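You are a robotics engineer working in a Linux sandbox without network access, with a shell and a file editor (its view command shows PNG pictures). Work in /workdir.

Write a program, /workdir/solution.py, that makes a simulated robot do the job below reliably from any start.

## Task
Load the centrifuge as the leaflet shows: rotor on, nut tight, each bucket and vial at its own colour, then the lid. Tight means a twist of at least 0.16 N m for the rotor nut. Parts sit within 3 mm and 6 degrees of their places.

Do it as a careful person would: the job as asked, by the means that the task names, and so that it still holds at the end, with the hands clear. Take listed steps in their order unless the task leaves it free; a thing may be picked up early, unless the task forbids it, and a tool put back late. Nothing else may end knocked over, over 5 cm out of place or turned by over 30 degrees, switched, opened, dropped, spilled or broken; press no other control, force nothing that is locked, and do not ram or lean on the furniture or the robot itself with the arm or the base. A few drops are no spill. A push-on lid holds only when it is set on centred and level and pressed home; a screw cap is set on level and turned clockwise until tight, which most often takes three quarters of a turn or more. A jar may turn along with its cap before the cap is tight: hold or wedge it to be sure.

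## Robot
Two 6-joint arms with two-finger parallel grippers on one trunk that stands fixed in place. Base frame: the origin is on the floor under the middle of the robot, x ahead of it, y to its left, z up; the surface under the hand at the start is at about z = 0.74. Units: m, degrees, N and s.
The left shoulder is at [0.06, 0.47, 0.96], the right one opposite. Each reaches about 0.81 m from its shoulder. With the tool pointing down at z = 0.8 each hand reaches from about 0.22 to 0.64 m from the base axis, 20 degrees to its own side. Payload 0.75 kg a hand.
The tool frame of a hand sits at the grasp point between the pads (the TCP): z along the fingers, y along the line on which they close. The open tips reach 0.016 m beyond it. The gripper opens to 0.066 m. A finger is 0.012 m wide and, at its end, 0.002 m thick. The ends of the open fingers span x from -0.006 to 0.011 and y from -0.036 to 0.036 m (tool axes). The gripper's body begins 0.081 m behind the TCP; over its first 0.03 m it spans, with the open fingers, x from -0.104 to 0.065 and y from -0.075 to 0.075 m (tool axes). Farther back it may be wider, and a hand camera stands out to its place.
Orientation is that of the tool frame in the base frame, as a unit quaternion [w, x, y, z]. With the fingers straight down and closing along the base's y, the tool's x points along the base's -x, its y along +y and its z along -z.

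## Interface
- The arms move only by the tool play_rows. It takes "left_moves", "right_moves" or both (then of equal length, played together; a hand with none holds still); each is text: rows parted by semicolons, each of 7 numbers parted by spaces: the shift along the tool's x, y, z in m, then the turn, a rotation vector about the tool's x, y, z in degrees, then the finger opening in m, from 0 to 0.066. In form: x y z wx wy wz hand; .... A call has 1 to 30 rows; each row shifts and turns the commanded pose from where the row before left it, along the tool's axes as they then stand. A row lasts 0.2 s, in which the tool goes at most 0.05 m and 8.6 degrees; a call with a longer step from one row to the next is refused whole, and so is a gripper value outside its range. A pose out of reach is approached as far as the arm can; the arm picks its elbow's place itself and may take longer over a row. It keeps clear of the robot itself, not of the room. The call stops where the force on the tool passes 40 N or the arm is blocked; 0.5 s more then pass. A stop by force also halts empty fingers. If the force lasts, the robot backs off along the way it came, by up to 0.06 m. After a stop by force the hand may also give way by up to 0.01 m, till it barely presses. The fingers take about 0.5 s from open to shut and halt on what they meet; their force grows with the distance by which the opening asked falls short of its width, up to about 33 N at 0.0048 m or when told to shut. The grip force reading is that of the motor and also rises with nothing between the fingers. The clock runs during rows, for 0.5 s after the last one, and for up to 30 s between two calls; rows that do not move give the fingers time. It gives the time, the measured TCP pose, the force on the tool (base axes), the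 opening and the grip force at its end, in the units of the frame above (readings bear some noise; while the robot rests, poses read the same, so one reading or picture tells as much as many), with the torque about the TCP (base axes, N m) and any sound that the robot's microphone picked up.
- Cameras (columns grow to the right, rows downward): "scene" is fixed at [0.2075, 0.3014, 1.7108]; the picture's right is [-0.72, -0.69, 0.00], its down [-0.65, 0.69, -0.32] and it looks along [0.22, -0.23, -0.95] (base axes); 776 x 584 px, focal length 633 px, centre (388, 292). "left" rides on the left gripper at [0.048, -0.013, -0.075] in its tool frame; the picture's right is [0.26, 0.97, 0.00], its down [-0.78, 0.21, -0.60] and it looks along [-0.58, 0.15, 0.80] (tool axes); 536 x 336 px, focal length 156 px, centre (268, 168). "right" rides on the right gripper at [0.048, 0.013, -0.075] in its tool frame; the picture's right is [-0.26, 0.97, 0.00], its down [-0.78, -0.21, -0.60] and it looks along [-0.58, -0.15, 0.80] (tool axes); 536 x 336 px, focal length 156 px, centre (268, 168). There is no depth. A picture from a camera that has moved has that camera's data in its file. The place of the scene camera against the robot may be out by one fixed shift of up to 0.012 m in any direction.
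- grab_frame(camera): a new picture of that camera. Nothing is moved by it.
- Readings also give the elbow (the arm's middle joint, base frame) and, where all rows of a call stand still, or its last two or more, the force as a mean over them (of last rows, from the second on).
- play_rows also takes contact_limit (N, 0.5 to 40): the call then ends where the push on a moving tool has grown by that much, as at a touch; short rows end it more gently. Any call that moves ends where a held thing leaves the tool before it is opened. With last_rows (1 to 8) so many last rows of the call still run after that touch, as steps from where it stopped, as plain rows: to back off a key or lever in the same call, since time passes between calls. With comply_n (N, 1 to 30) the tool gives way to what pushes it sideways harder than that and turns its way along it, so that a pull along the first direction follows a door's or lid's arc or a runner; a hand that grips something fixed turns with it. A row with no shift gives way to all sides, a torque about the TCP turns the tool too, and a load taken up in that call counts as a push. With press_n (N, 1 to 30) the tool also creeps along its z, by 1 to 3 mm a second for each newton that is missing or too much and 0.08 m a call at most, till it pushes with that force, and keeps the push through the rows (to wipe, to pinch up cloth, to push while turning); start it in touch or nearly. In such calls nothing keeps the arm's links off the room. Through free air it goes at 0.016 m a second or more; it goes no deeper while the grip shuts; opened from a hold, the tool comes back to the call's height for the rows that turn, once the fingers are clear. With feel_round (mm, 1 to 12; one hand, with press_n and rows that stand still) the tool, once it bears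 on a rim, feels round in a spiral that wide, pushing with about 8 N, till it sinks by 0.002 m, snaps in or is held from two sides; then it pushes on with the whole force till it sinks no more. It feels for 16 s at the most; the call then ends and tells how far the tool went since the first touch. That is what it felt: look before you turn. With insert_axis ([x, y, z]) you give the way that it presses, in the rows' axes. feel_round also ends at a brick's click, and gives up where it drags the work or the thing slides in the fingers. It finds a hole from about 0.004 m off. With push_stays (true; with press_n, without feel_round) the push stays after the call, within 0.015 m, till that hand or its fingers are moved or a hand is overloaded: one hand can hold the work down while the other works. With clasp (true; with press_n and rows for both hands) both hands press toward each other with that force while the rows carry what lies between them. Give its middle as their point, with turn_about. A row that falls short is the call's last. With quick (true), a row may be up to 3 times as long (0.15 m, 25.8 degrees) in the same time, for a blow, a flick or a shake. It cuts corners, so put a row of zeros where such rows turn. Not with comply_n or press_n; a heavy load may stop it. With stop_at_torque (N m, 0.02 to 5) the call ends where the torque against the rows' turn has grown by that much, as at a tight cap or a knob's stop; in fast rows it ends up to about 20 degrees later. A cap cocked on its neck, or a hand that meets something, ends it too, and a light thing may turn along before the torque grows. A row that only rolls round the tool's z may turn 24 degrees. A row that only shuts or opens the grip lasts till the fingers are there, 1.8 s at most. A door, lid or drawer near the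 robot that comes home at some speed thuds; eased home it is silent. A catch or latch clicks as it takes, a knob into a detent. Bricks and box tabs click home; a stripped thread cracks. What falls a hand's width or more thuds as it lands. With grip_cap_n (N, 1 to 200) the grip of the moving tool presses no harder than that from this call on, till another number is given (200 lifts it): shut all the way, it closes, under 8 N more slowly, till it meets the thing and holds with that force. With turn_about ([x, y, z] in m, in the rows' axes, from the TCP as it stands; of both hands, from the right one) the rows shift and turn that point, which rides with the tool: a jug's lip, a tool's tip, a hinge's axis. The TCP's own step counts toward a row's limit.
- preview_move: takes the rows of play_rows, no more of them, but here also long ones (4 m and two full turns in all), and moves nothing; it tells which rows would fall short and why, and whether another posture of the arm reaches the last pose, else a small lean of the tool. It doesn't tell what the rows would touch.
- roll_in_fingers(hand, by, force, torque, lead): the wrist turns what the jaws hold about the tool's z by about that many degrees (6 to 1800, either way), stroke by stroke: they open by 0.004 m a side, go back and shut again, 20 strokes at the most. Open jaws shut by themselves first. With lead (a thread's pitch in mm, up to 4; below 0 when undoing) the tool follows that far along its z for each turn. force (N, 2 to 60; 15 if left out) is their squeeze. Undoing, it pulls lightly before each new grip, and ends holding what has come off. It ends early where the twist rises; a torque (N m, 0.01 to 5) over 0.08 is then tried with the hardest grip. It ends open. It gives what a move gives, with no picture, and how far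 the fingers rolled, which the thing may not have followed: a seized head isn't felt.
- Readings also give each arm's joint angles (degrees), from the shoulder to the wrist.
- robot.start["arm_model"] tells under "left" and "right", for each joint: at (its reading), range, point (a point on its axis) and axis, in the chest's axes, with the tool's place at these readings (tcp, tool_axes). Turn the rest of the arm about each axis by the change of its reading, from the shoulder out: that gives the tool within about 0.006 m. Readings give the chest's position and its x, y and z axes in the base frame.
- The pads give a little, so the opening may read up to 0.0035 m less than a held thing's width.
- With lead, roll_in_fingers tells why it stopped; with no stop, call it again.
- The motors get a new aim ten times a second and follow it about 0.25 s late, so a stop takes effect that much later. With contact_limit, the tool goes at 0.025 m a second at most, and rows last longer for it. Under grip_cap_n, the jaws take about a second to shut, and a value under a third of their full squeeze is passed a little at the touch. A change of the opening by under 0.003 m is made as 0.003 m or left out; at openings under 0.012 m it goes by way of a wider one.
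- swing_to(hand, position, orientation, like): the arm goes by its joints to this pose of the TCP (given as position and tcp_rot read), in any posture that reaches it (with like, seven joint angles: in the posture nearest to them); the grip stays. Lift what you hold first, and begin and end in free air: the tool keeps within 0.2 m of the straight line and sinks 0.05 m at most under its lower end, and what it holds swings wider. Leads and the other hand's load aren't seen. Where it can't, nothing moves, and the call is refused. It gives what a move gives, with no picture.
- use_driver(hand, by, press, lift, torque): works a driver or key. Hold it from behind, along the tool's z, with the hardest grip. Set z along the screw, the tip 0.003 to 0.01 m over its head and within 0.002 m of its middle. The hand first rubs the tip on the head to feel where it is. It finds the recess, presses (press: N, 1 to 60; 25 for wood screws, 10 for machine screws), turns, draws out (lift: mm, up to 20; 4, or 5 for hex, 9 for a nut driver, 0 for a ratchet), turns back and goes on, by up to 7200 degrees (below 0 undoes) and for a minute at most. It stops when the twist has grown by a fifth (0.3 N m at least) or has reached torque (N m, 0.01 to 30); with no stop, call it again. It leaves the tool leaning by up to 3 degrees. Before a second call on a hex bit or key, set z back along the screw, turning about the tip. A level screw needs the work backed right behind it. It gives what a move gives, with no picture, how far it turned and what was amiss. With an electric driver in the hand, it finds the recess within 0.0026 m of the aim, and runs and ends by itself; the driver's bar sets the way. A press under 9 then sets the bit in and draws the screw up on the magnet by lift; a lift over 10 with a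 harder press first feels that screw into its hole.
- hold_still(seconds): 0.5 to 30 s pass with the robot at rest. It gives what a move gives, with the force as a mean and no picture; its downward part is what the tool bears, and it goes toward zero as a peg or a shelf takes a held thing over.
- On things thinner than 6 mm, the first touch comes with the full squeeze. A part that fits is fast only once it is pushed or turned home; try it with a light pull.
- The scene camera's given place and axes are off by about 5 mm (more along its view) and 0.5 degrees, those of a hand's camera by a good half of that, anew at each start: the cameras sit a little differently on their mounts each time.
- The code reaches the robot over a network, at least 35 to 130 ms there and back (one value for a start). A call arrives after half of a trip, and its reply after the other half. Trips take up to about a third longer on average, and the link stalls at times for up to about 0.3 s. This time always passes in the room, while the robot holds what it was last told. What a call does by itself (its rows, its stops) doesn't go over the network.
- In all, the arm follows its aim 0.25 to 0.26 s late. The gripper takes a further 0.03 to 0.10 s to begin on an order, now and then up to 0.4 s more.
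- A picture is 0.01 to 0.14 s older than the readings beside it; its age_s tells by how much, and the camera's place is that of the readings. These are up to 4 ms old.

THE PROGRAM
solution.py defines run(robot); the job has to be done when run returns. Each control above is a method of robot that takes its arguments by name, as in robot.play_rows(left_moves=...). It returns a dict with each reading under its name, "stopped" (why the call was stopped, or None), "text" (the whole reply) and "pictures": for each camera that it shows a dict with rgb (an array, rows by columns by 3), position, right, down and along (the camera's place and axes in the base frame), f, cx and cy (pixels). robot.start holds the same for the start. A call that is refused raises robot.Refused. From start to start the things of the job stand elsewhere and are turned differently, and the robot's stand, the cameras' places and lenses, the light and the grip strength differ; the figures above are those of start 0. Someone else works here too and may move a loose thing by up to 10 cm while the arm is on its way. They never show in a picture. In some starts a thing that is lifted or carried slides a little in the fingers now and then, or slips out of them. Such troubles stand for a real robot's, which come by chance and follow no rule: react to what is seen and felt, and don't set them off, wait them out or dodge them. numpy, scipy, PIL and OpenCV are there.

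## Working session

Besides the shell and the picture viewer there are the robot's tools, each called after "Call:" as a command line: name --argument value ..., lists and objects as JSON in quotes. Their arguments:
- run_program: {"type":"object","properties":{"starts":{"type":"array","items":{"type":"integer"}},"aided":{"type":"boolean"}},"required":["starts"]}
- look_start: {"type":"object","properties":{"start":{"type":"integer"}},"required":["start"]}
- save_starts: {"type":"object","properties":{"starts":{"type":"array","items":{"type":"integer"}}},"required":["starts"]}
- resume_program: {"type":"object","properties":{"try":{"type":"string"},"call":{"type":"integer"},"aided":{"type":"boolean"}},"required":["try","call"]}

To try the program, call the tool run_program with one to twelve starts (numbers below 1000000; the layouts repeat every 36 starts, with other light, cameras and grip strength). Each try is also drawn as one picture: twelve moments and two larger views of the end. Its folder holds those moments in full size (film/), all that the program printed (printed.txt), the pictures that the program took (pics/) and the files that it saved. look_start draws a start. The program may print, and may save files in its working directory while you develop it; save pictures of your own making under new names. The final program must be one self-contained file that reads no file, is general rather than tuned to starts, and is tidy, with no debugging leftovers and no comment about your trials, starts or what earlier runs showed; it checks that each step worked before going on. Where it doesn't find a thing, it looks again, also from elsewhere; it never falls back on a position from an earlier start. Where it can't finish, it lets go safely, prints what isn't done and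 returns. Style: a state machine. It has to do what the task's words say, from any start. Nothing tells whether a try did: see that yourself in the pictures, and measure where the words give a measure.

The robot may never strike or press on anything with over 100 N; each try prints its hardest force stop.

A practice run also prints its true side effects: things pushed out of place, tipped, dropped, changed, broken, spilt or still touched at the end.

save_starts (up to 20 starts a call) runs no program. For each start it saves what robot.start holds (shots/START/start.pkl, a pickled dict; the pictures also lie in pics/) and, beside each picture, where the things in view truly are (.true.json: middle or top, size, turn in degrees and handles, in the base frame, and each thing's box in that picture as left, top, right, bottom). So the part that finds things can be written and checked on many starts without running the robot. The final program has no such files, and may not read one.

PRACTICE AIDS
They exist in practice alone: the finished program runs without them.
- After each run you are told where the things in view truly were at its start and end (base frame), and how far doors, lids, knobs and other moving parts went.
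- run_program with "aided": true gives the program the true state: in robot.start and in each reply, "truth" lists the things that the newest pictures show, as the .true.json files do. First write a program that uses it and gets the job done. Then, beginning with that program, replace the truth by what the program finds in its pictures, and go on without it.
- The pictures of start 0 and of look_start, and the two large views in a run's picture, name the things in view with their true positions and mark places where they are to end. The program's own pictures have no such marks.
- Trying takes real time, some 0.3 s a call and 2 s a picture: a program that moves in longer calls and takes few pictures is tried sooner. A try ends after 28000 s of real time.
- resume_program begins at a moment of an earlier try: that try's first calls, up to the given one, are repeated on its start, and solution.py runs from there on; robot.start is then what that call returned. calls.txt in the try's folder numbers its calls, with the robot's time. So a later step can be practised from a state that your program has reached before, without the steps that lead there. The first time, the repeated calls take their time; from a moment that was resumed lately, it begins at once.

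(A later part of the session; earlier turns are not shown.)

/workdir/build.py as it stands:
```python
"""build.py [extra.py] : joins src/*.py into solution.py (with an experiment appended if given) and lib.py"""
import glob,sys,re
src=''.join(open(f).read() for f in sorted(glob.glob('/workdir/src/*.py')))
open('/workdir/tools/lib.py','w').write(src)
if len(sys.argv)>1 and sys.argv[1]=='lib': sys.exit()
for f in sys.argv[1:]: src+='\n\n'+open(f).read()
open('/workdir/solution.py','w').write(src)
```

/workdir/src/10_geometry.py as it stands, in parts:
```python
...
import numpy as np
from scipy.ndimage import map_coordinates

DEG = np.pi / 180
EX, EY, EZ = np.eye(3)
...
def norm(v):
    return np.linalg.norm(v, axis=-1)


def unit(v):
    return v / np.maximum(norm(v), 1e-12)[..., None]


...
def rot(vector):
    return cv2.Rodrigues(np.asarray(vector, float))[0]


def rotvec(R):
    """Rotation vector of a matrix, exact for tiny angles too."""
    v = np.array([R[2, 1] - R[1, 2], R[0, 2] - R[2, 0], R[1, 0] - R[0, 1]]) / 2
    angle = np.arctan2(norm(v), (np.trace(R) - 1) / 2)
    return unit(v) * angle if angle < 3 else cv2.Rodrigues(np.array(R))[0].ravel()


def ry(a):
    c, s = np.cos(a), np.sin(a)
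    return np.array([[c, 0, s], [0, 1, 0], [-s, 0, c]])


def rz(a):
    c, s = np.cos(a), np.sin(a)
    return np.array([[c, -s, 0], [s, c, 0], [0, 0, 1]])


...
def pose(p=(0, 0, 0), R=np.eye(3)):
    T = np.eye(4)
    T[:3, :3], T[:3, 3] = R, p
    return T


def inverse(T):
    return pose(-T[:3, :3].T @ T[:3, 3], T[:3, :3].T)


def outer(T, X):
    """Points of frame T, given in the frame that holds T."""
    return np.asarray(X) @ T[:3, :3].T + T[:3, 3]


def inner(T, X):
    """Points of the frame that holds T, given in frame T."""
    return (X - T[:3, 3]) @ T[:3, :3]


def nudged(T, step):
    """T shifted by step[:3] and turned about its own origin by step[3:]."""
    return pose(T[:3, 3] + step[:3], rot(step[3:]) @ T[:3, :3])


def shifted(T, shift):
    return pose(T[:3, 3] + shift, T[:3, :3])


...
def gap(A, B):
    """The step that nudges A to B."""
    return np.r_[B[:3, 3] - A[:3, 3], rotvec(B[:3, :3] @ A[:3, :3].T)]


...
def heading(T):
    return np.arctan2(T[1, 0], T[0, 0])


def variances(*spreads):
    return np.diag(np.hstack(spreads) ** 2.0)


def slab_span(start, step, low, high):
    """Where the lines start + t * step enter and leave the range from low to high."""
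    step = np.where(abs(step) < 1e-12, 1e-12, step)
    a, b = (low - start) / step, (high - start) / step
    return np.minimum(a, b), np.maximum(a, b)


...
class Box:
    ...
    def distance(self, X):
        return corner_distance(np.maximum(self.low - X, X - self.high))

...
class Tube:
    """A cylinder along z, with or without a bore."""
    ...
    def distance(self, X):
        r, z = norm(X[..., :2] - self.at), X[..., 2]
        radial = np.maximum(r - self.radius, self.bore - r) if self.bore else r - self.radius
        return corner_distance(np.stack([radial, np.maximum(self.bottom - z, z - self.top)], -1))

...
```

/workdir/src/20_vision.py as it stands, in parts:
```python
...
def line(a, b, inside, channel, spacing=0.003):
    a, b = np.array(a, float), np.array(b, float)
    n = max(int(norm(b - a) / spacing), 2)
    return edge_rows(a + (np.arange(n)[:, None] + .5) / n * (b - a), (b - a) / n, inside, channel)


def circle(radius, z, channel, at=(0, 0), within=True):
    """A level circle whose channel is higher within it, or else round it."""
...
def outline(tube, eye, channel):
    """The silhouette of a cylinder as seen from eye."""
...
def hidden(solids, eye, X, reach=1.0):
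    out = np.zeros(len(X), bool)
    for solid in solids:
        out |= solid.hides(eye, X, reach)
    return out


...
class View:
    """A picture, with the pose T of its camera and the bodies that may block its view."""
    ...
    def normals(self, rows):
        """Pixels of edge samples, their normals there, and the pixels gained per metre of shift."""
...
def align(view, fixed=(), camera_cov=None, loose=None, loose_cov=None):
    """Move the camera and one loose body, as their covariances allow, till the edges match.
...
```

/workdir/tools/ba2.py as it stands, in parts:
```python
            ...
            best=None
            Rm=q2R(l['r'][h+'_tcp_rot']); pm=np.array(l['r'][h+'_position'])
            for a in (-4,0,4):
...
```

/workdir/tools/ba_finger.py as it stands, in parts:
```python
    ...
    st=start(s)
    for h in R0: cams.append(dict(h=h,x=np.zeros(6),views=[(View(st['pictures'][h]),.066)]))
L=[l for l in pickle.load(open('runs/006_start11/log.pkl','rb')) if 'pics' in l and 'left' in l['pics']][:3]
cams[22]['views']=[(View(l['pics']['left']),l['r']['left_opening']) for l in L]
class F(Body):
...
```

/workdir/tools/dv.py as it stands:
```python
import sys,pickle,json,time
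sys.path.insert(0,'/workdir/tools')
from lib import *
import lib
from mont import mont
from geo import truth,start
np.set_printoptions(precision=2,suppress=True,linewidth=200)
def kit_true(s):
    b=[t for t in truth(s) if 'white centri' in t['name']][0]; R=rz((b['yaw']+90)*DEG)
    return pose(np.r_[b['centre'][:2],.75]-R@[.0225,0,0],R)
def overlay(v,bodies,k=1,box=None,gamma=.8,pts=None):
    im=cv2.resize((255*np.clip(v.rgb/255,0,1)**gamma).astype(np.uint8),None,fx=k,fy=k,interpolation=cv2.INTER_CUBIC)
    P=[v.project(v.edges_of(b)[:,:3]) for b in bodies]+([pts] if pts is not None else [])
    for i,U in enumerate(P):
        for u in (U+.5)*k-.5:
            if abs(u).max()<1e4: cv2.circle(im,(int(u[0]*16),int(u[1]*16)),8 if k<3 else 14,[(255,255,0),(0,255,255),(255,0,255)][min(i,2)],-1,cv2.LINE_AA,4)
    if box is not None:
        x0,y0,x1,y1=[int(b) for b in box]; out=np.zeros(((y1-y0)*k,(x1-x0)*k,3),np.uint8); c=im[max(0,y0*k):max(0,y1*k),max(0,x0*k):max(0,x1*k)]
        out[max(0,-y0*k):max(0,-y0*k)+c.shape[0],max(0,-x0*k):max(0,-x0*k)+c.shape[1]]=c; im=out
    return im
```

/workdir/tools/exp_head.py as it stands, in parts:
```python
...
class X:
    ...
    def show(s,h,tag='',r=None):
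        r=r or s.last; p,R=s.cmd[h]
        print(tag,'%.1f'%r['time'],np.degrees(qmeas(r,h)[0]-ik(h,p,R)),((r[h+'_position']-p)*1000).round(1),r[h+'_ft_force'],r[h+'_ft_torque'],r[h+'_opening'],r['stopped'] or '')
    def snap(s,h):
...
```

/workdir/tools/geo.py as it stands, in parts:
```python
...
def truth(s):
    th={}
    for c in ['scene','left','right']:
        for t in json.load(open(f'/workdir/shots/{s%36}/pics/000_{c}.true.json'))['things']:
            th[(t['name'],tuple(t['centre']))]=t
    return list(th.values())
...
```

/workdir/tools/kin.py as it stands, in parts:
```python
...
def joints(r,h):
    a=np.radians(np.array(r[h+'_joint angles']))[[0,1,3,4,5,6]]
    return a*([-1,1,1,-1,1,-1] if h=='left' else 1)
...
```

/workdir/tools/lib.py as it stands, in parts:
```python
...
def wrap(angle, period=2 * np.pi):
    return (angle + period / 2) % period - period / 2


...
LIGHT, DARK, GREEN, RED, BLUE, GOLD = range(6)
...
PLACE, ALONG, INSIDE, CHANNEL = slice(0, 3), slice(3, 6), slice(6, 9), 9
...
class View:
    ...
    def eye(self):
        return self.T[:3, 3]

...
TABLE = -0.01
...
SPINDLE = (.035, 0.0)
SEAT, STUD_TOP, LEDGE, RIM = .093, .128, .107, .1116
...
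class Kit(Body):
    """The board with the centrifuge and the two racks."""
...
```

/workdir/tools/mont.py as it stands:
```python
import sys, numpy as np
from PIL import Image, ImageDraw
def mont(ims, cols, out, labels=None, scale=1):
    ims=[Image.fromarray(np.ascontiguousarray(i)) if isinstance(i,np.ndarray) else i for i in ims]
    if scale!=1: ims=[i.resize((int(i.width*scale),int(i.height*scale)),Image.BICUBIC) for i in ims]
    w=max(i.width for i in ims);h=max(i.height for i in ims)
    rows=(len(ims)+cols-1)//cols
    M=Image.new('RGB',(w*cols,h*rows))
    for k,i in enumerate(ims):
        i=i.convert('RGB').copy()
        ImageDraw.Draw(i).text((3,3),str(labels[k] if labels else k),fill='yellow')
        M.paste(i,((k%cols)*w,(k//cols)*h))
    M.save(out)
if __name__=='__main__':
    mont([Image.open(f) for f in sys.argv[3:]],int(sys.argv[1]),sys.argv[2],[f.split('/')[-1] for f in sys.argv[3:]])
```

```bash
cd /workdir && python - <<'E'
import re
p='src/10_geometry.py'; s=open(p).read()
s=s.replace("from scipy.ndimage import map_coordinates\n","from scipy.spatial import ConvexHull\n")
s+='''

class Hull:
    """The convex hull of some points, grown by a margin."""

    def __init__(self, points, margin):
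        planes = np.unique(ConvexHull(points).equations.round(6), axis=0)
        self.normals, self.levels = planes[:, :3], margin - planes[:, 3]

    def hides(self, eye, X, reach):
        enter, leave = slab_span(self.normals @ eye, (X - eye) @ self.normals.T, -9.0, self.levels)
        return np.maximum(enter.max(1), 0) < np.minimum(leave.min(1), reach)
'''
open(p,'w').write(s)
E
cat > src/40_parts.py <<'E'


# ---------------------------------------------------------------- the loose parts

COLOURS = {"red": RED, "blue": BLUE}


class Part(Body):
    """A part that is round about its z axis, with its origin in the middle of its foot.

    It is gripped on the last of its solids, at grip_height.
    """
    faint, sample_pixels = 5.0, 2.0
    kind, grip_height, turns = "", 0.0, None

    def __init__(self, T=None, colour=None):
        super().__init__(T)
        self.colour, self.placed = colour, False

    def __str__(self):
        return f"{self.colour} {self.kind}" if self.colour else self.kind

    @property
    def height(self):
        return self.solids[-1].top

    @property
    def width(self):
        return 2 * self.solids[-1].radius

    @property
    def middle(self):
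        return outer(self.T, EZ * self.height / 2)

    def silhouette(self, eye, tubes, channel):
        groups = []
        for tube in tubes:
            rows = outline(tube, eye, channel)
            others = [Tube(t.radius, t.bottom, t.top) for t in tubes if t is not tube]
            groups.append(rows[~hidden(others, eye, rows[:, PLACE], np.inf)])
        return np.vstack(groups)

    def unhidden(self, eye, rows):
        return rows[~hidden(self.solids, eye, rows[:, PLACE])]


class Rotor(Part):
    """Its blue holes lie along x and its red ones along y."""
    kind, grip_height, turns = "rotor", .0195, (0, np.pi)
    solids = (Tube(.059, 0, .008), Tube(.016, .008, .024))
    holes = (("blue", (.04, 0)), ("blue", (-.04, 0)), ("red", (0, .04)), ("red", (0, -.04)))

    def edges(self, eye):
        rows = [circle(.059, .008, LIGHT)]
        for colour, at in self.holes:
            rows += [circle(.0176, .0085, COLOURS[colour], at), circle(.0125, .0085, COLOURS[colour], at, False)]
        return self.unhidden(eye, np.vstack(rows))


class Nut(Part):
    kind, grip_height = "rotor nut", .0115
    solids = (Tube(.013, 0, .016),)

    def edges(self, eye):
        return self.silhouette(eye, self.solids, GOLD)


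class Bucket(Part):
    kind, grip_height = "bucket", .043
    solids = (Tube(.0117, 0, .036), Tube(.0145, .036, .046))

    def edges(self, eye):
        return self.silhouette(eye, self.solids, COLOURS[self.colour])


class Vial(Part):
    kind, grip_height = "vial", .054
    solids = (Tube(.0078, 0, .046), Tube(.009, .046, .06))

    def edges(self, eye):
        return self.silhouette(eye, self.solids[1:], COLOURS[self.colour])


class Lid(Part):
    kind, grip_height = "lid", .049
    solids = (Tube(.086, 0, .035), Tube(.01, .035, .057))

    def hides(self, eye, X):
        return self.solids[-1].hides(inner(self.T, eye), inner(self.T, X), 1.0)

    def edges(self, eye):
        return self.silhouette(eye, self.solids[1:], DARK)
E
cat > src/50_arm.py <<'E'


# ---------------------------------------------------------------- the arms

UPPER_ARM, FOREARM, HAND = np.hypot(.06, .3), .3, .2
ELBOW_OFFSET = np.arctan2(.06, .3)
JOINT_RANGE = np.array([(-170, 170), (-100, 68), (14, 172), (-168, 168), (8, 122), (-168, 168)]) * DEG
WIDEST = .066
PAD = np.array([.0027, 0, .0095])

# Sections of a finger: z, lowest and highest x, nearest and farthest y from its gripping face.
FINGER = np.array([(.0155, -.0021, .0074, 0, .0027), (-.03, -.0185, .017, .0045, .0216),
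                   (-.038, -.0213, .0265, .0053, .028), (-.048, -.025, .0305, .0063, .028),
                   (-.06, -.025, .025, .0063, .028), (-.08, -.017, .023, .0063, .04)])
GRIPPER_BOXES = (((-.016, .023), (-.076, .076), (-.103, -.08)), ((.045, .067), (-.024, .024), (-.094, -.069)),
                 ((-.106, -.052), (-.025, .025), (-.14, -.1)), ((-.032, .03), (-.035, .035), (-.21, -.11)))


def finger_points(sections, opening, side):
    return np.array([(x, side * (y + opening / 2), z) for z, x0, x1, y0, y1 in sections
                     for x, y in itertools.product((x0, (x0 + x1) / 2, x1), (y0, y1))])


def gripper_points(opening):
    """Points on the gripper in the tool's frame, and the gap that each should keep from things."""
    levels = np.array([.0155, .008, 0, -.009, -.019, -.03, -.038, -.048, -.06, -.07])
    sections = np.transpose([np.interp(-levels, -FINGER[:, 0], column) for column in FINGER.T])
    groups = [finger_points(sections, opening, side) for side in (-1, 1)]
    for box in GRIPPER_BOXES:
        groups.append(list(itertools.product(*(np.linspace(a, b, int((b - a) / .03) + 2) for a, b in box))))
    points = np.vstack(groups)
    return points, np.interp(-points[:, 2], (-.0155, .03, .09), (0, .003, .007))


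class Fingers(Body):
    faint, sample_pixels = 6.0, 2.0

    def __init__(self, T, opening):
        super().__init__(T)
        self.opening = opening
        self.solids = [Hull(finger_points(sections, opening, side), .0008)
                       for side in (-1, 1) for sections in (FINGER[:2], FINGER[1:])]
        self.solids.append(Box((-.03, .023), (-.076, .076), (-.103, -.06)))

    def edges(self, eye):
        front, back, heel = (.0074, 0, .0155), (-.0021, 0, .0155), (-.02, .0049, -.0345)
        rows = []
        for a, b in ((front, back), (back, heel), ((.0074, .0027, .0155), (.0126, .0131, -.0095))):
            for side in (-1, 1):
                ends = (np.array([a, b, (0, .003, 0)]) + [0, self.opening / 2, 0]) * [1, side, 1]
                rows.append(line(*ends[:2], unit(ends[2] - ends[:2].mean(0)), DARK, .001))
        return np.vstack(rows)


def forward(q):
    """The tool's pose and the elbow's place, from the shoulder."""
    fore = rz(q[0]) @ ry(q[1] + q[2])
    elbow = (rz(q[0]) @ ry(q[1] + ELBOW_OFFSET))[:, 2] * UPPER_ARM
    R = fore @ rz(q[3]) @ ry(q[4]) @ rz(q[5])
    return pose(elbow + fore[:, 2] * FOREARM + R[:, 2] * HAND, R), elbow


def backward(T):
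    """Joint angles for one or many tool poses from the shoulder, and how far out the wrist is."""
    R = T[..., :3, :3]
    wrist = T[..., :3, 3] - R[..., 2] * HAND
    d = norm(wrist)
    turn, lean = np.arctan2(wrist[..., 1], wrist[..., 0]), np.arctan2(norm(wrist[..., :2]), wrist[..., 2])
    a = np.arccos(np.clip((UPPER_ARM ** 2 + d * d - FOREARM ** 2) / (2 * UPPER_ARM * d), -1, 1))
    b = np.arccos(np.clip((FOREARM ** 2 + d * d - UPPER_ARM ** 2) / (2 * FOREARM * d), -1, 1))
    c, s, cf, sf = np.cos(turn), np.sin(turn), np.cos(lean + b), np.sin(lean + b)
    M = np.stack([np.stack(axis, -1) for axis in ((c * cf, s * cf, -sf), (-s, c, 0 * c), (c * sf, s * sf, cf))], -2) @ R
    return np.stack([turn, lean - a - ELBOW_OFFSET, a + b + ELBOW_OFFSET, np.arctan2(M[..., 1, 2], M[..., 0, 2]),
                     np.arccos(np.clip(M[..., 2, 2], -1, 1)), np.arctan2(M[..., 2, 1], -M[..., 2, 0])], -1), d


def quaternion_matrix(q):
    q = unit(np.array(q, float))
    return rot(unit(q[1:]) * 2 * np.arctan2(norm(q[1:]), q[0]))


def matrix_quaternion(R):
    v = rotvec(R)
    return [np.cos(norm(v) / 2), *(unit(v) * np.sin(norm(v) / 2))]


class Setback(Exception):
    """A step did not work as it should have."""


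class Arm:
    """One arm: its commands, its readings, and a running estimate of how they differ from the truth."""
    OFFSETS, SAG, BASE, DRIFT = slice(0, 6), slice(6, 9), slice(9, 15), slice(15, 21)
    DRIFT_COV = variances([.002] * 3, [.5 * DEG] * 3)

    def __init__(self, robot, side):
        self.robot, self.side = robot, side
        self.sign = 1 if side == "left" else -1
        self.shoulder = pose(np.add(robot.start["chest position"], (.06, .47 * self.sign, 0)))
        self.mount = pose((.048, -.013 * self.sign, -.075), rz(-14.84 * DEG * self.sign) @ ry(-36.62 * DEG) @ rz(90 * DEG))
        self.base = pose()
        self.errors = np.zeros(21)
        self.cov = variances(np.array([.7, 1, 1.5, 2, 2, 3]) * DEG, [2 * DEG] * 3, [.009] * 3, [.5 * DEG] * 3, [0] * 6)
        self.cov[self.DRIFT, self.DRIFT] = self.DRIFT_COV
        self.q = None
        self.read(robot.start)
        self.command, self.lag, self.grip = self.reading, np.zeros(6), WIDEST

    # Readings and the true pose

    def read(self, reply):
        side = self.side
        self.reading = pose(reply[side + "_position"], quaternion_matrix(reply[side + "_tcp_rot"]))
        self.opening = reply[side + "_opening"]
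        self.force, self.torque = np.array(reply[side + "_ft_force"]), np.array(reply[side + "_ft_torque"])
        q = np.array(reply[side + "_joint angles"])[[0, 1, 3, 4, 5, 6]] * DEG
        q *= np.where([1, 0, 0, 1, 0, 1], -self.sign, 1)
        # The joint readings are coarser than the tool's position: refine them by it.
        T = forward(q)[0]
        J = np.transpose([gap(T, forward(q + 1e-6 * e)[0])[:3] / 1e-6 for e in np.eye(6)])
        q += np.linalg.lstsq(J, inner(self.shoulder, self.reading[:3, 3]) - T[:3, 3], rcond=.05)[0]
        if self.q is not None:
            keep = np.ones(21)
            keep[self.DRIFT] = np.exp(-norm((q - self.q) * [1, 1, .6, .5, .5, .4]) / 1.5 - .003)
            self.errors *= keep
            self.cov *= np.outer(keep, keep)
            self.cov[self.DRIFT, self.DRIFT] += (1 - keep[-1] ** 2) * self.DRIFT_COV
        self.q = q

    def bend(self, q, errors):
        """True joint angles less their readings."""
        T, elbow = forward(q)
        out = rz(q[0])[:, 0]
        wrist = T[:3, 3] - T[:3, 2] * HAND
        loads = np.array([wrist @ out + .5 * T[:3, 2] @ out * HAND - .5, (wrist - elbow + .5 * HAND * T[:3, 2]) @ out - .3,
                          T[:3, 2] @ (rz(q[0]) @ ry(q[1] + q[2]) @ rz(q[3]))[:, 1] * 0 + T[:3, 2] @ out * HAND * np.cos(q[3])])
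        bend = errors[self.OFFSETS].copy()
        bend[[1, 2, 4]] += errors[self.SAG] * loads / .5
        return bend

    def root(self, errors):
        return nudged(self.base @ self.shoulder, errors[self.BASE])

    def tool_at(self, q, errors):
        return nudged(self.root(errors) @ forward(q + self.bend(q, errors))[0], errors[self.DRIFT])

    @property
    def tool(self):
        """The best estimate of the tool's true pose."""
        return self.tool_at(self.q, self.errors)

    def postures(self, T):
        """True joint angles and the wrist's distance from the shoulder, for one or many tool poses."""
        return backward(inverse(self.root(self.errors)) @ T)

    def joints_for(self, T):
        """What the joints read when the tool is truly at T."""
        true = self.postures(nudged(T, -self.errors[self.DRIFT]))[0]
        return true - self.bend(true - self.bend(true, self.errors), self.errors)

    # Seeing

    def picture(self, bodies):
        view = View(self.robot.grab_frame(camera=self.side)["pictures"][self.side])
        view.T = self.tool @ self.mount
        view.blockers = [Fingers(self.tool, self.opening), *bodies]
        return view

    def calibrate_mount(self):
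        """Find how the camera sits on the gripper, from the fingers in its picture."""
        view = self.picture([])
        view.T, view.blockers = self.mount, []
        fit = align(view, [Fingers(pose(), self.opening)], variances([.003] * 3, [.003] * 3))
        if fit.hits[0] > .5 * fit.samples[0]:
            self.mount = view.T
            return True
        return False

    def camera_uncertainty(self):
        camera = self.tool @ self.mount
        H = np.transpose([gap(camera, self.tool_at(self.q, self.errors + 1e-6 * e) @ self.mount) / 1e-6 for e in np.eye(21)])
        return H, H @ self.cov @ H.T + variances([.0003] * 3, [.1 * DEG] * 3)

    def learn(self, view, fit):
        """Take in where a picture was found to be taken from."""
        H, prior = self.camera_uncertainty()
        gain = self.cov @ H.T @ np.linalg.inv(prior)
        self.errors += gain @ fit.step[:6]
        self.cov -= gain @ (prior - fit.cov[:6, :6]) @ gain.T
        self.errors[self.DRIFT] += gap(self.tool, view.T @ inverse(self.mount)) * .7

    # Moving

    def play(self, commands, grips=None, **options):
        """Send a run of commanded poses, one a row."""
        rows, before = [], self.command
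        for T, grip in zip(commands, grips or [self.grip] * len(commands)):
            step = inverse(before) @ T
            rows.append(" ".join(f"{value:.6f}" for value in (*step[:3, 3], *rotvec(step[:3, :3]) / DEG, grip)))
            before, self.grip = T, grip
        for first in range(0, len(rows), 30):
            reply = self.robot.play_rows(**{self.side + "_moves": "; ".join(rows[first:first + 30])}, **options)
            self.read(reply)
            if reply["stopped"]:
                self.command, self.lag = self.reading, np.zeros(6)
                return reply["stopped"]
        self.command = commands[-1]
        return None

    def rows_to(self, ends, pace, by_joints):
        """Commanded poses from the present one through the given ones, at most pace apart."""
        commands, start = [], self.command
        for end in ends:
            if by_joints:
                qa, qb = (backward(inverse(self.shoulder) @ T)[0] for T in (start, end))
                path = [self.shoulder @ forward(qa + t * (qb - qa))[0] for t in np.linspace(0, 1, 9)]
                steps = np.array([gap(a, b) for a, b in zip(path, path[1:])]) * 8
                n = int(max(norm(steps[:, :3]).max() / pace, norm(steps[:, 3:]).max() / (7 * DEG), abs(qb - qa).max() / (9 * DEG))) + 1
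                commands += [self.shoulder @ forward(qa + t * (qb - qa))[0] for t in np.arange(1, n + 1) / n]
            else:
                step = gap(start, end)
                n = int(max(norm(step[:3]) / pace, norm(step[3:]) / (6 * DEG))) + 1
                commands += [nudged(start, t * step) for t in np.arange(1, n + 1) / n]
            start = commands[-1]
        return commands

    def command_for(self, T):
        """The command that should bring the tool to T, given how it trails its command now."""
        command = inverse(self.shoulder) @ nudged(self.shoulder @ forward(self.joints_for(T))[0], -self.lag)
        q, stretch = backward(command)
        if stretch > .603:
            q[2] = ELBOW_OFFSET + 11 * DEG
            q[1] = np.arctan2(norm((command[:3, 3] - command[:3, 2] * HAND)[:2]), (command[:3, 3] - command[:3, 2] * HAND)[2]) - ELBOW_OFFSET - 5.5 * DEG
            command = shifted(command, (forward(q)[0][:3, 3] - forward(q)[0][:3, 2] * HAND) - (command[:3, 3] - command[:3, 2] * HAND))
        return self.shoulder @ command

    def move(self, *poses, pace=.012, by_joints=False, grip=None, free=True):
        """Go through true tool poses. In free air, note how far the tool ends from its command."""
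        if grip is not None:
            self.grip = grip
        commands = self.rows_to([self.command_for(T) for T in poses], pace, by_joints)
        stopped = self.play(commands + commands[-1:])
        if stopped:
            raise Setback(f"the {self.side} arm was stopped: {stopped}")
        if free:
            self.lag = gap(self.command, self.shoulder @ forward(self.q)[0])

    def set_grip(self, opening, **options):
        self.play([self.command] * 2, [opening] * 2, **options)

    def swing(self, T):
        """Go by the joints to a pose in the robot's own frame, which also makes the command known."""
        self.read(self.robot.swing_to(hand=self.side, position=list(T[:3, 3]), orientation=matrix_quaternion(T[:3, :3])))
        self.command, self.lag = T, np.zeros(6)

    @property
    def rest(self):
        return pose((.3, .46 * self.sign, 1.05), ry(np.pi))
E
cat > src/60_plan.py <<'E'


# ---------------------------------------------------------------- planning

LEANS = np.arange(-60, 66, 7.5) * DEG
HEADINGS = np.arange(36) * 10 * DEG
HOVER = .035
SURROUNDINGS = (Box((-.3, .9), (-1, 1), (-.1, TABLE)), Box((-.05, .6), (-.7, -.315), (-.1, .07)),
                Box((.27, .9), (-1, 1), (-.1, .4)))
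# The tool's orientations on a part, in that part's frame, for every lean and heading.
HOLDS = np.array([[rz(h) @ ry(np.pi - lean) for h in HEADINGS] for lean in LEANS])

Grasp = namedtuple("Grasp", "arm hold opening target")


def holds_on(part):
    T = np.tile(np.eye(4), (*HOLDS.shape[:2], 1, 1))
    T[..., :3, :3], T[..., :3, 3] = HOLDS, EZ * part.grip_height - HOLDS @ PAD
    return T


def room(X, bodies):
    """Distance of points from the bodies and the surroundings."""
    out = np.min([solid.distance(X) for solid in SURROUNDINGS], 0)
    for body in bodies:
        near = np.ones(out.shape, bool) if isinstance(body, Kit) else norm(X - body.middle) < body.solids[0].radius + .06
        out[near] = np.minimum(out[near], body.distance(X[near]))
    return out


def strain(arm, T):
    """How awkward tool poses are for an arm: infinite where it cannot take them or rise from them."""
    q, stretch = arm.postures(T)
    raised = T.copy()
    raised[..., 2, 3] += HOVER
    cost = (np.maximum(stretch - .55, 0) / .025) ** 2 + (np.maximum(25 * DEG - q[..., 4], 0) / (12 * DEG)) ** 2
    cost += (q[..., 3] / 1.2) ** 2 + (q[..., 5] / 2) ** 2 + (np.maximum(.3 - stretch, 0) / .04) ** 2
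    within = ((q > JOINT_RANGE[:, 0]) & (q < JOINT_RANGE[:, 1])).all(-1)
    return np.where(within & (stretch < .596) & (arm.postures(raised)[1] < .601), cost, np.inf)


def hold_costs(arms, part, T, bodies, plays):
    """For a part at T, the cost of every hold with every arm, and the opening that goes with it."""
    tools = T @ holds_on(part)
    strains = np.array([strain(arm, tools) for arm in arms])
    usable = np.isfinite(strains).any(0) & (tools[..., 2, 2] < -.3)
    costs, openings = np.full(usable.shape, np.inf), np.zeros(usable.shape)
    for play in plays:
        todo = usable & (costs > 1.5)
        points, margins = gripper_points(part.width + 2 * play)
        X = points @ np.swapaxes(tools[todo][:, :3, :3], 1, 2) + tools[todo][:, None, :3, 3]
        space = room(X, bodies)
        if part.solids[0].radius > part.width:
            space = np.minimum(space, part.solids[0].distance(inner(T, X)))
        spare = (space - margins).min(1)
        cost = np.where(spare > 0, 3 * np.maximum(1 - spare / .004, 0) ** 2 + 2 * (1 - play / plays[0]), np.inf)
        openings[todo] = np.where(cost < costs[todo], part.width + 2 * play, openings[todo])
        costs[todo] = np.minimum(cost, costs[todo])
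    leaning = (np.where(LEANS < 0, LEANS * 1.5, LEANS - 10 * DEG) / (35 * DEG)) ** 2
    return strains + costs + leaning[:, None], openings
E
python build.py lib; cat >> tools/dv.py <<'E'
KINDS={'rotor':Rotor,'nut':Nut,'bucket':Bucket,'vial':Vial,'lid':Lid}
def true_parts(things,K):
    out=[]
    for t in things:
        n=t['name'].split()
        if n[-1] in KINDS and 'size' in t:
            p=KINDS[n[-1]](None,n[0] if n[0] in COLOURS else None); p.info=t
            c=inner(K,np.array(t['centre'])); R=rz((t['yaw']+90)*DEG-heading(K)) if n[-1]=='rotor' else np.eye(3)
            p.T=pose(c-R[:,2]*p.height/2,R); out.append(p)
    return out
class Fake:
    class Refused(Exception): pass
    def __init__(s,st): s.start=st
E
cat > /tmp/v.py <<'E'
import sys; sys.path.insert(0,'tools')
from dv import *
kit=Kit()
for s in range(36):
    K=kit_true(s); rb=Fake(start(s)); arms=[Arm(rb,h) for h in('left','right')]
    for a in arms: a.base=inverse(K)
    P=true_parts(truth(s),K); t0=time.time(); out=[]
    def best(A,B,turns):
        if turns: C=A+np.minimum(B,np.roll(B,18,2)); C=C.min(2)
        else: C=A.min(2)+B.min(2)
        i=np.unravel_index(np.argmin(C),C.shape); return '%s%3d:%4.1f'%('LR'[i[0]],LEANS[i[1]]/DEG,C[i]) if np.isfinite(C[i]) else '   ----  '
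    done=[]
    for kind in('rotor','rotor nut','bucket','vial','lid'):
        ps=[p for p in P if p.kind==kind]
        for p in ps:
            if kind=='rotor': G=pose((*SPINDLE,SEAT))
            elif kind=='rotor nut': G=pose((*SPINDLE,SEAT+.024))
            elif kind=='lid': G=pose((*SPINDLE,LEDGE))
            else:
                hs=[at for c,at in Rotor.holes if c==p.colour and (kind,at) not in done]; at=hs[0]; done.append((kind,at))
                G=pose((*np.add(SPINDLE,at),SEAT+.008-.036+(.003 if kind=='vial' else 0.003)))
            O=[kit]+[o for o in P if o is not p]
            if p.info['tilt']>10: p.T[2,3]=0 if (abs(p.T[:2,3])<(.16,.3)).all() else -.01
            A,_=hold_costs(arms,p,p.T,O,(.006,.003)); B,_=hold_costs(arms,p,G,O,(.003,))
            out.append(best(A,B,p.turns)); p.T=G
    print('%2d'%s,' '.join(out),'%.0f'%(time.time()-t0))
E
python /tmp/v.py
```

```text
 0 R 37: 7.6 L 14: 1.4 L 37: 5.3 R 22: 2.4 L 52: 7.7 L 14: 0.2 L 14: 1.7 L 22: 3.4 L 22: 4.1 L  7: 1.7 L 22: 0.3 3
 1 R 45: 4.2 L 22: 2.4 L 45: 6.3 R 37: 3.6    ----   L 22: 0.6 L 22: 2.4 L 29: 5.5 L 37: 5.4 L 14: 2.2 L 29: 0.9 3
 2 R 37: 2.4 L 29: 3.4 R 52: 8.7 R 22: 2.0 R 52: 8.8 R 22: 1.6 L 22: 3.0 R 37: 4.3 L 37: 6.6 L 22: 3.0 L 29: 1.9 3
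 3    ----   L 14: 0.8 L 37: 4.7 R 29: 3.6 L 45: 6.0 L 29: 1.1 L  7: 1.2 L 14: 3.1 L 14: 3.6 L  7: 1.2 L 14: 0.1 3
 4 R 37: 5.4 L 37: 5.0    ----   R 37: 3.3    ----   L 37: 1.7 L 29: 3.7 R 45: 4.7 L 52:10.0 L 29: 4.1 L 37: 2.7 2
 5 R 29: 3.2 L 37: 3.1    ----   R 22: 2.4 R 52:10.0 R 29: 2.6 L 29: 3.6 R 29: 3.5 L 37: 7.8 L 22: 3.8 L 37: 1.7 2
 6    ----   L 22: 2.1 L 45: 6.4 R 45: 4.3    ----   L 22: 0.7 L 14: 2.3 L 29: 5.2 L 29: 5.2 L 14: 2.0 L 29: 0.8 2
 7 R 29: 1.8 L 14: 1.8 L 37: 4.8 R 22: 2.3 L 52: 7.4 L 14: 0.4 L  7: 1.3 L 22: 3.5 L 22: 3.5 L  7: 1.3 L 22: 0.3 3
 8 R 14: 0.1 L 29: 2.5 R 22: 1.6 R  7: 1.3 R 22: 2.2 R  7: 0.1 L 22: 2.5 R 22: 2.7 R 37: 4.2 L 22: 3.0 L 29: 1.3 3
 9    ----   L 37: 3.1    ----   R 37: 3.6    ----   L 37: 2.0 L 29: 3.6 R 45: 5.2 L 37: 7.6 L 22: 3.4 L 37: 1.9 2
10 R 29: 1.2 L 37: 3.4 R 52: 8.8 R 22: 1.9 R 45: 7.9 R 22: 1.5 L 22: 3.4 R 37: 4.1 L 37: 7.4 L 22: 3.7 L 37: 2.4 3
11 R 45: 4.3 L  7: 0.3 L 22: 0.9 L 37: 2.9 L 45: 4.2 L  7: 0.1 L  0: 1.0 L  7: 2.3 L 14: 3.5 L  0: 0.9 L 14: 0.0 3
12 R 22: 0.7 L 37: 3.2 R 22: 2.5 R 14: 0.6 R 22: 2.8 R 14: 0.3 L 22: 3.1 R 14: 1.7 R 29: 3.1 L 22: 3.6 L 37: 2.4 3
13 R 37: 6.0 L 14: 0.6 L 45: 8.7 R 29: 2.8 L 45: 5.3 L 22: 0.7 L  7: 1.5 L 22: 3.7 L 22: 3.8 L  7: 1.4 L 22: 0.3 3
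14 R 29: 4.7 L 14: 1.0 L 29: 4.6 R 22: 1.9    ----   L 14: 0.5 L  7: 1.3 L 22: 3.2 L 22: 3.3 L  7: 1.3 L 22: 0.3 3
15 R 29: 2.3 L  7: 1.8 L 37: 5.1 R 22: 1.7 L 52: 9.3 L 29: 1.2 L  7: 1.2 L 14: 3.0 L 22: 4.0 L  7: 1.2 L 14: 0.1 3
16    ----   L 14: 1.1 L 37: 3.8 R 45: 5.5    ----   L 14: 0.3 L  7: 1.4 L 22: 3.1 L 22: 3.6 L  7: 1.3 L 22: 0.3 3
17 L 29: 3.9 L  0: 0.5 L  7: 0.2 L 22: 1.0 L 22: 0.8 L  7: 0.1 L  0: 0.9 L  7: 1.2 L -7: 2.6 L  0: 0.9 L  7: 0.0 4
18    ----   L 37: 6.6 L 14: 0.3 L 22: 0.9 L 29: 1.5 L  7: 0.1 L  0: 0.9 L  0: 1.0 L  0: 2.3 L -7: 1.5 L  7: 0.0 3
19 R  7: 0.2 L 37: 3.9 R 14: 0.3 R -7: 0.8 R 14: 0.8 R  7: 0.1 R 22: 2.5 R  7: 7.8 R 29: 3.1 R 29: 4.0 L 37: 3.3 3
20 R 45: 7.3 L 14: 0.5 L 45: 7.1 R 29: 2.8    ----   L 14: 0.3 L  7: 1.5 L 22: 3.1 L 22: 3.8 L  7: 1.3 L 22: 0.3 3
21    ----   L 14: 1.2 L 37: 3.0 L 37: 3.0    ----   L 14: 0.5 L  7: 1.6 L 22: 2.9 L 22: 3.7 L  7: 1.4 L 22: 0.3 3
22 L 45: 7.2 L -7: 0.7 L 14: 0.3 L 14: 0.4 L 37: 2.8 L  7: 0.1 L  0: 0.9 L  0: 1.0 L -7: 2.5 L  0: 0.9 L  7: 0.0 3
23 R 37: 7.2    ----      ----   R 37: 3.7    ----   R 29: 3.1 L 52: 7.6 R 37: 4.1    ----   L 52: 7.5 L 59: 8.2 1
24 R 37: 2.7 L 22: 1.8 L 37: 4.7 L 29: 1.9    ----   L 29: 1.1 L 14: 1.7 L 22: 3.8 L 22: 4.6 L 14: 1.7 L 22: 0.3 3
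25 R 37: 5.6 L 14: 0.7 L 37: 3.6 R 29: 2.5 L 45: 5.4 L 22: 0.8 L  7: 1.2 L 14: 3.1 L 22: 3.7 L  7: 1.2 L 14: 0.2 3
26    ----   L 14: 0.6 L 37: 3.1 L 29: 2.2 L 45: 5.0 L 14: 0.2 L 14: 1.8 L 22: 3.3 L 22: 3.6 L  7: 1.5 L 22: 0.3 3
27    ----   L 14: 0.7 L 29: 1.5 L 29: 1.7 L 37: 3.4 L  7: 0.1 L  7: 1.5 L 14: 3.5 L 22: 3.7 L  7: 1.2 L 22: 0.3 3
28 R 29: 3.1 L 14: 0.7 L 29: 4.5 R 22: 2.1    ----   L 29: 1.1 L  7: 1.3 L 22: 3.1 L 22: 3.3 L  7: 1.3 L 22: 0.3 3
29 R  7: 0.2 L 52: 9.3 R  7: 0.2 R -7: 1.0 R 14: 0.3 R  7: 0.1 R  7: 1.5 R  0: 0.9 R 29: 3.4 R 22: 2.4 R 45: 5.5 3
30    ----   L 14: 0.7 L 29: 2.6 L 45: 3.9 L 52: 7.6 L 14: 0.2 L  7: 1.6 L 22: 3.0 L 22: 3.8 L  7: 1.3 L 22: 0.3 3
31 R  7: 0.0 R 29: 1.0 R  7: 0.2 R  7: 0.3 R 14: 0.3 R  0: 0.2 R  7: 1.4 R  0: 0.9 R 14: 1.8 R 22: 2.4 L 59: 8.2 3
32 R 22: 1.2 L 45: 3.9 R 29: 4.8 R 14: 0.9 R 29: 4.3 R 14: 0.6 R 37: 4.3 R 22: 2.4 R 37: 3.9 L 37: 5.2 L 45: 3.6 2
33 R 29: 1.5 L 37: 3.3 R 45: 6.6 R 22: 1.3 R 45: 5.9 R 22: 1.1 L 29: 3.7 R 29: 3.4 L 52:10.0 L 29: 4.5 L 37: 2.7 2
34 R 29: 1.8 L 37: 3.0 R 45: 7.9 R 22: 1.4    ----   R 22: 1.5 L 22: 3.5 R 29: 3.0 L 37: 7.5 L 22: 3.6 L 37: 2.4 2
35    ----   L -7: 1.8 L 22: 1.0 L 45: 4.6 L 29: 2.3 L  7: 0.1 L  7: 1.2 L 14: 2.5 L 14: 2.6 L  0: 0.9 L 14: 0.0 3
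```

```bash
cd /workdir && cat > /tmp/v.py <<'E'
import sys; sys.path.insert(0,'tools')
from dv import *
kit=Kit()
def rng(C):
    out=[]
    for i,l in enumerate(LEANS):
        k=np.nonzero(np.isfinite(C[i]))[0]
        if len(k) and l>0 and i%2==0 or len(k) and l>.7:
            a=wrap(HEADINGS[k])/DEG; out.append('%d:[%d..%d]'%(l/DEG+.5,a.min(),a.max()))
    return ' '.join(out[:4])
for s in (3,6,9,16,18,21,26,27,30,35):
    K=kit_true(s); rb=Fake(start(s)); arms=[Arm(rb,h) for h in('left','right')]
    for a in arms: a.base=inverse(K)
    P=true_parts(truth(s),K); p=[p for p in P if p.kind=='rotor'][0]; O=[kit]+[o for o in P if o is not p]
    A,_=hold_costs(arms,p,pose(p.T[:3,3]),O,(.006,.003)); B,_=hold_costs(arms,p,pose((*SPINDLE,SEAT)),O,(.003,))
    print(s,'yaw',round(wrap(heading(p.T),np.pi)/DEG),p.T[:2,3],[round(norm(p.T[:2,3]-(a.base@a.shoulder)[:2,3]),2) for a in arms],[round(norm(SPINDLE-(a.base@a.shoulder)[:2,3]),2) for a in arms])
    for i in(0,1): print('   ','LR'[i],'pick',rng(A[i]),'| place',rng(B[i]))
E
python /tmp/v.py
```

```text
3 yaw 61 [ 0.11 -0.2 ] [np.float64(0.79), np.float64(0.63)] [np.float64(0.59), np.float64(0.7)]
    L pick  | place 15:[-130..29] 30:[-130..29] 45:[-130..29] 53:[-130..29]
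    R pick 15:[-9..70] 30:[-29..90] 45:[-19..20] 53:[-9..9] | place 45:[9..80] 53:[9..90]
6 yaw 35 [ 0.15 -0.22] [np.float64(0.87), np.float64(0.68)] [np.float64(0.63), np.float64(0.73)]
    L pick  | place 15:[-59..-29] 30:[-99..9] 45:[-99..20] 53:[-99..20]
    R pick 30:[0..40] 45:[-9..0] 53:[-9..0] | place 45:[29..59] 53:[20..70]
9 yaw 19 [ 0.11 -0.22] [np.float64(0.87), np.float64(0.62)] [np.float64(0.68), np.float64(0.71)]
    L pick  | place 30:[-59..-9] 45:[-80..9] 53:[-90..9]
    R pick 15:[-29..90] 30:[-29..40] 45:[-29..9] 53:[-29..0] | place 45:[20..80] 53:[9..90]
16 yaw 25 [ 0.11 -0.23] [np.float64(0.81), np.float64(0.67)] [np.float64(0.6), np.float64(0.75)]
    L pick  | place 15:[-109..29] 30:[-120..29] 45:[-120..29] 53:[-120..29]
    R pick 30:[0..40] 45:[-9..0] 53:[-19..0] | place 53:[29..59]
18 yaw 35 [ 0.09 -0.2 ] [np.float64(0.7), np.float64(0.64)] [np.float64(0.51), np.float64(0.75)]
    L pick  | place 15:[-180..170] 30:[-170..90] 45:[-149..70] 53:[-149..59]
    R pick 15:[20..49] 30:[-9..90] 45:[49..49] | place 53:[40..70]
21 yaw 35 [ 0.09 -0.2 ] [np.float64(0.78), np.float64(0.59)] [np.float64(0.6), np.float64(0.7)]
    L pick  | place 15:[-99..29] 30:[-109..29] 45:[-109..40] 53:[-109..40]
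    R pick 15:[-49..130] 30:[-39..119] 45:[9..49] | place 45:[20..90] 53:[9..99]
26 yaw 35 [ 0.09 -0.2 ] [np.float64(0.78), np.float64(0.63)] [np.float64(0.6), np.float64(0.73)]
    L pick  | place 15:[-99..20] 30:[-109..29] 45:[-109..40] 53:[-109..40]
    R pick 15:[0..70] 30:[-19..90] 45:[49..49] | place 45:[40..59] 53:[29..80]
27 yaw 35 [ 0.09 -0.2 ] [np.float64(0.76), np.float64(0.63)] [np.float64(0.59), np.float64(0.75)]
    L pick  | place 15:[-99..40] 30:[-109..49] 45:[-109..49] 53:[-109..49]
    R pick 15:[0..80] 30:[-19..99] 45:[9..29] | place 53:[49..70]
30 yaw -80 [ 0.1  -0.19] [np.float64(0.77), np.float64(0.67)] [np.float64(0.6), np.float64(0.75)]
    L pick  | place 15:[-99..29] 30:[-109..40] 45:[-109..40] 53:[-109..40]
    R pick 30:[0..70] 45:[9..70] | place 53:[40..59]
35 yaw 73 [ 0.08 -0.21] [np.float64(0.74), np.float64(0.65)] [np.float64(0.57), np.float64(0.78)]
    L pick  | place 15:[-130..70] 30:[-120..59] 45:[-120..49] 53:[-120..49]
    R pick 30:[-9..49] | place 
```

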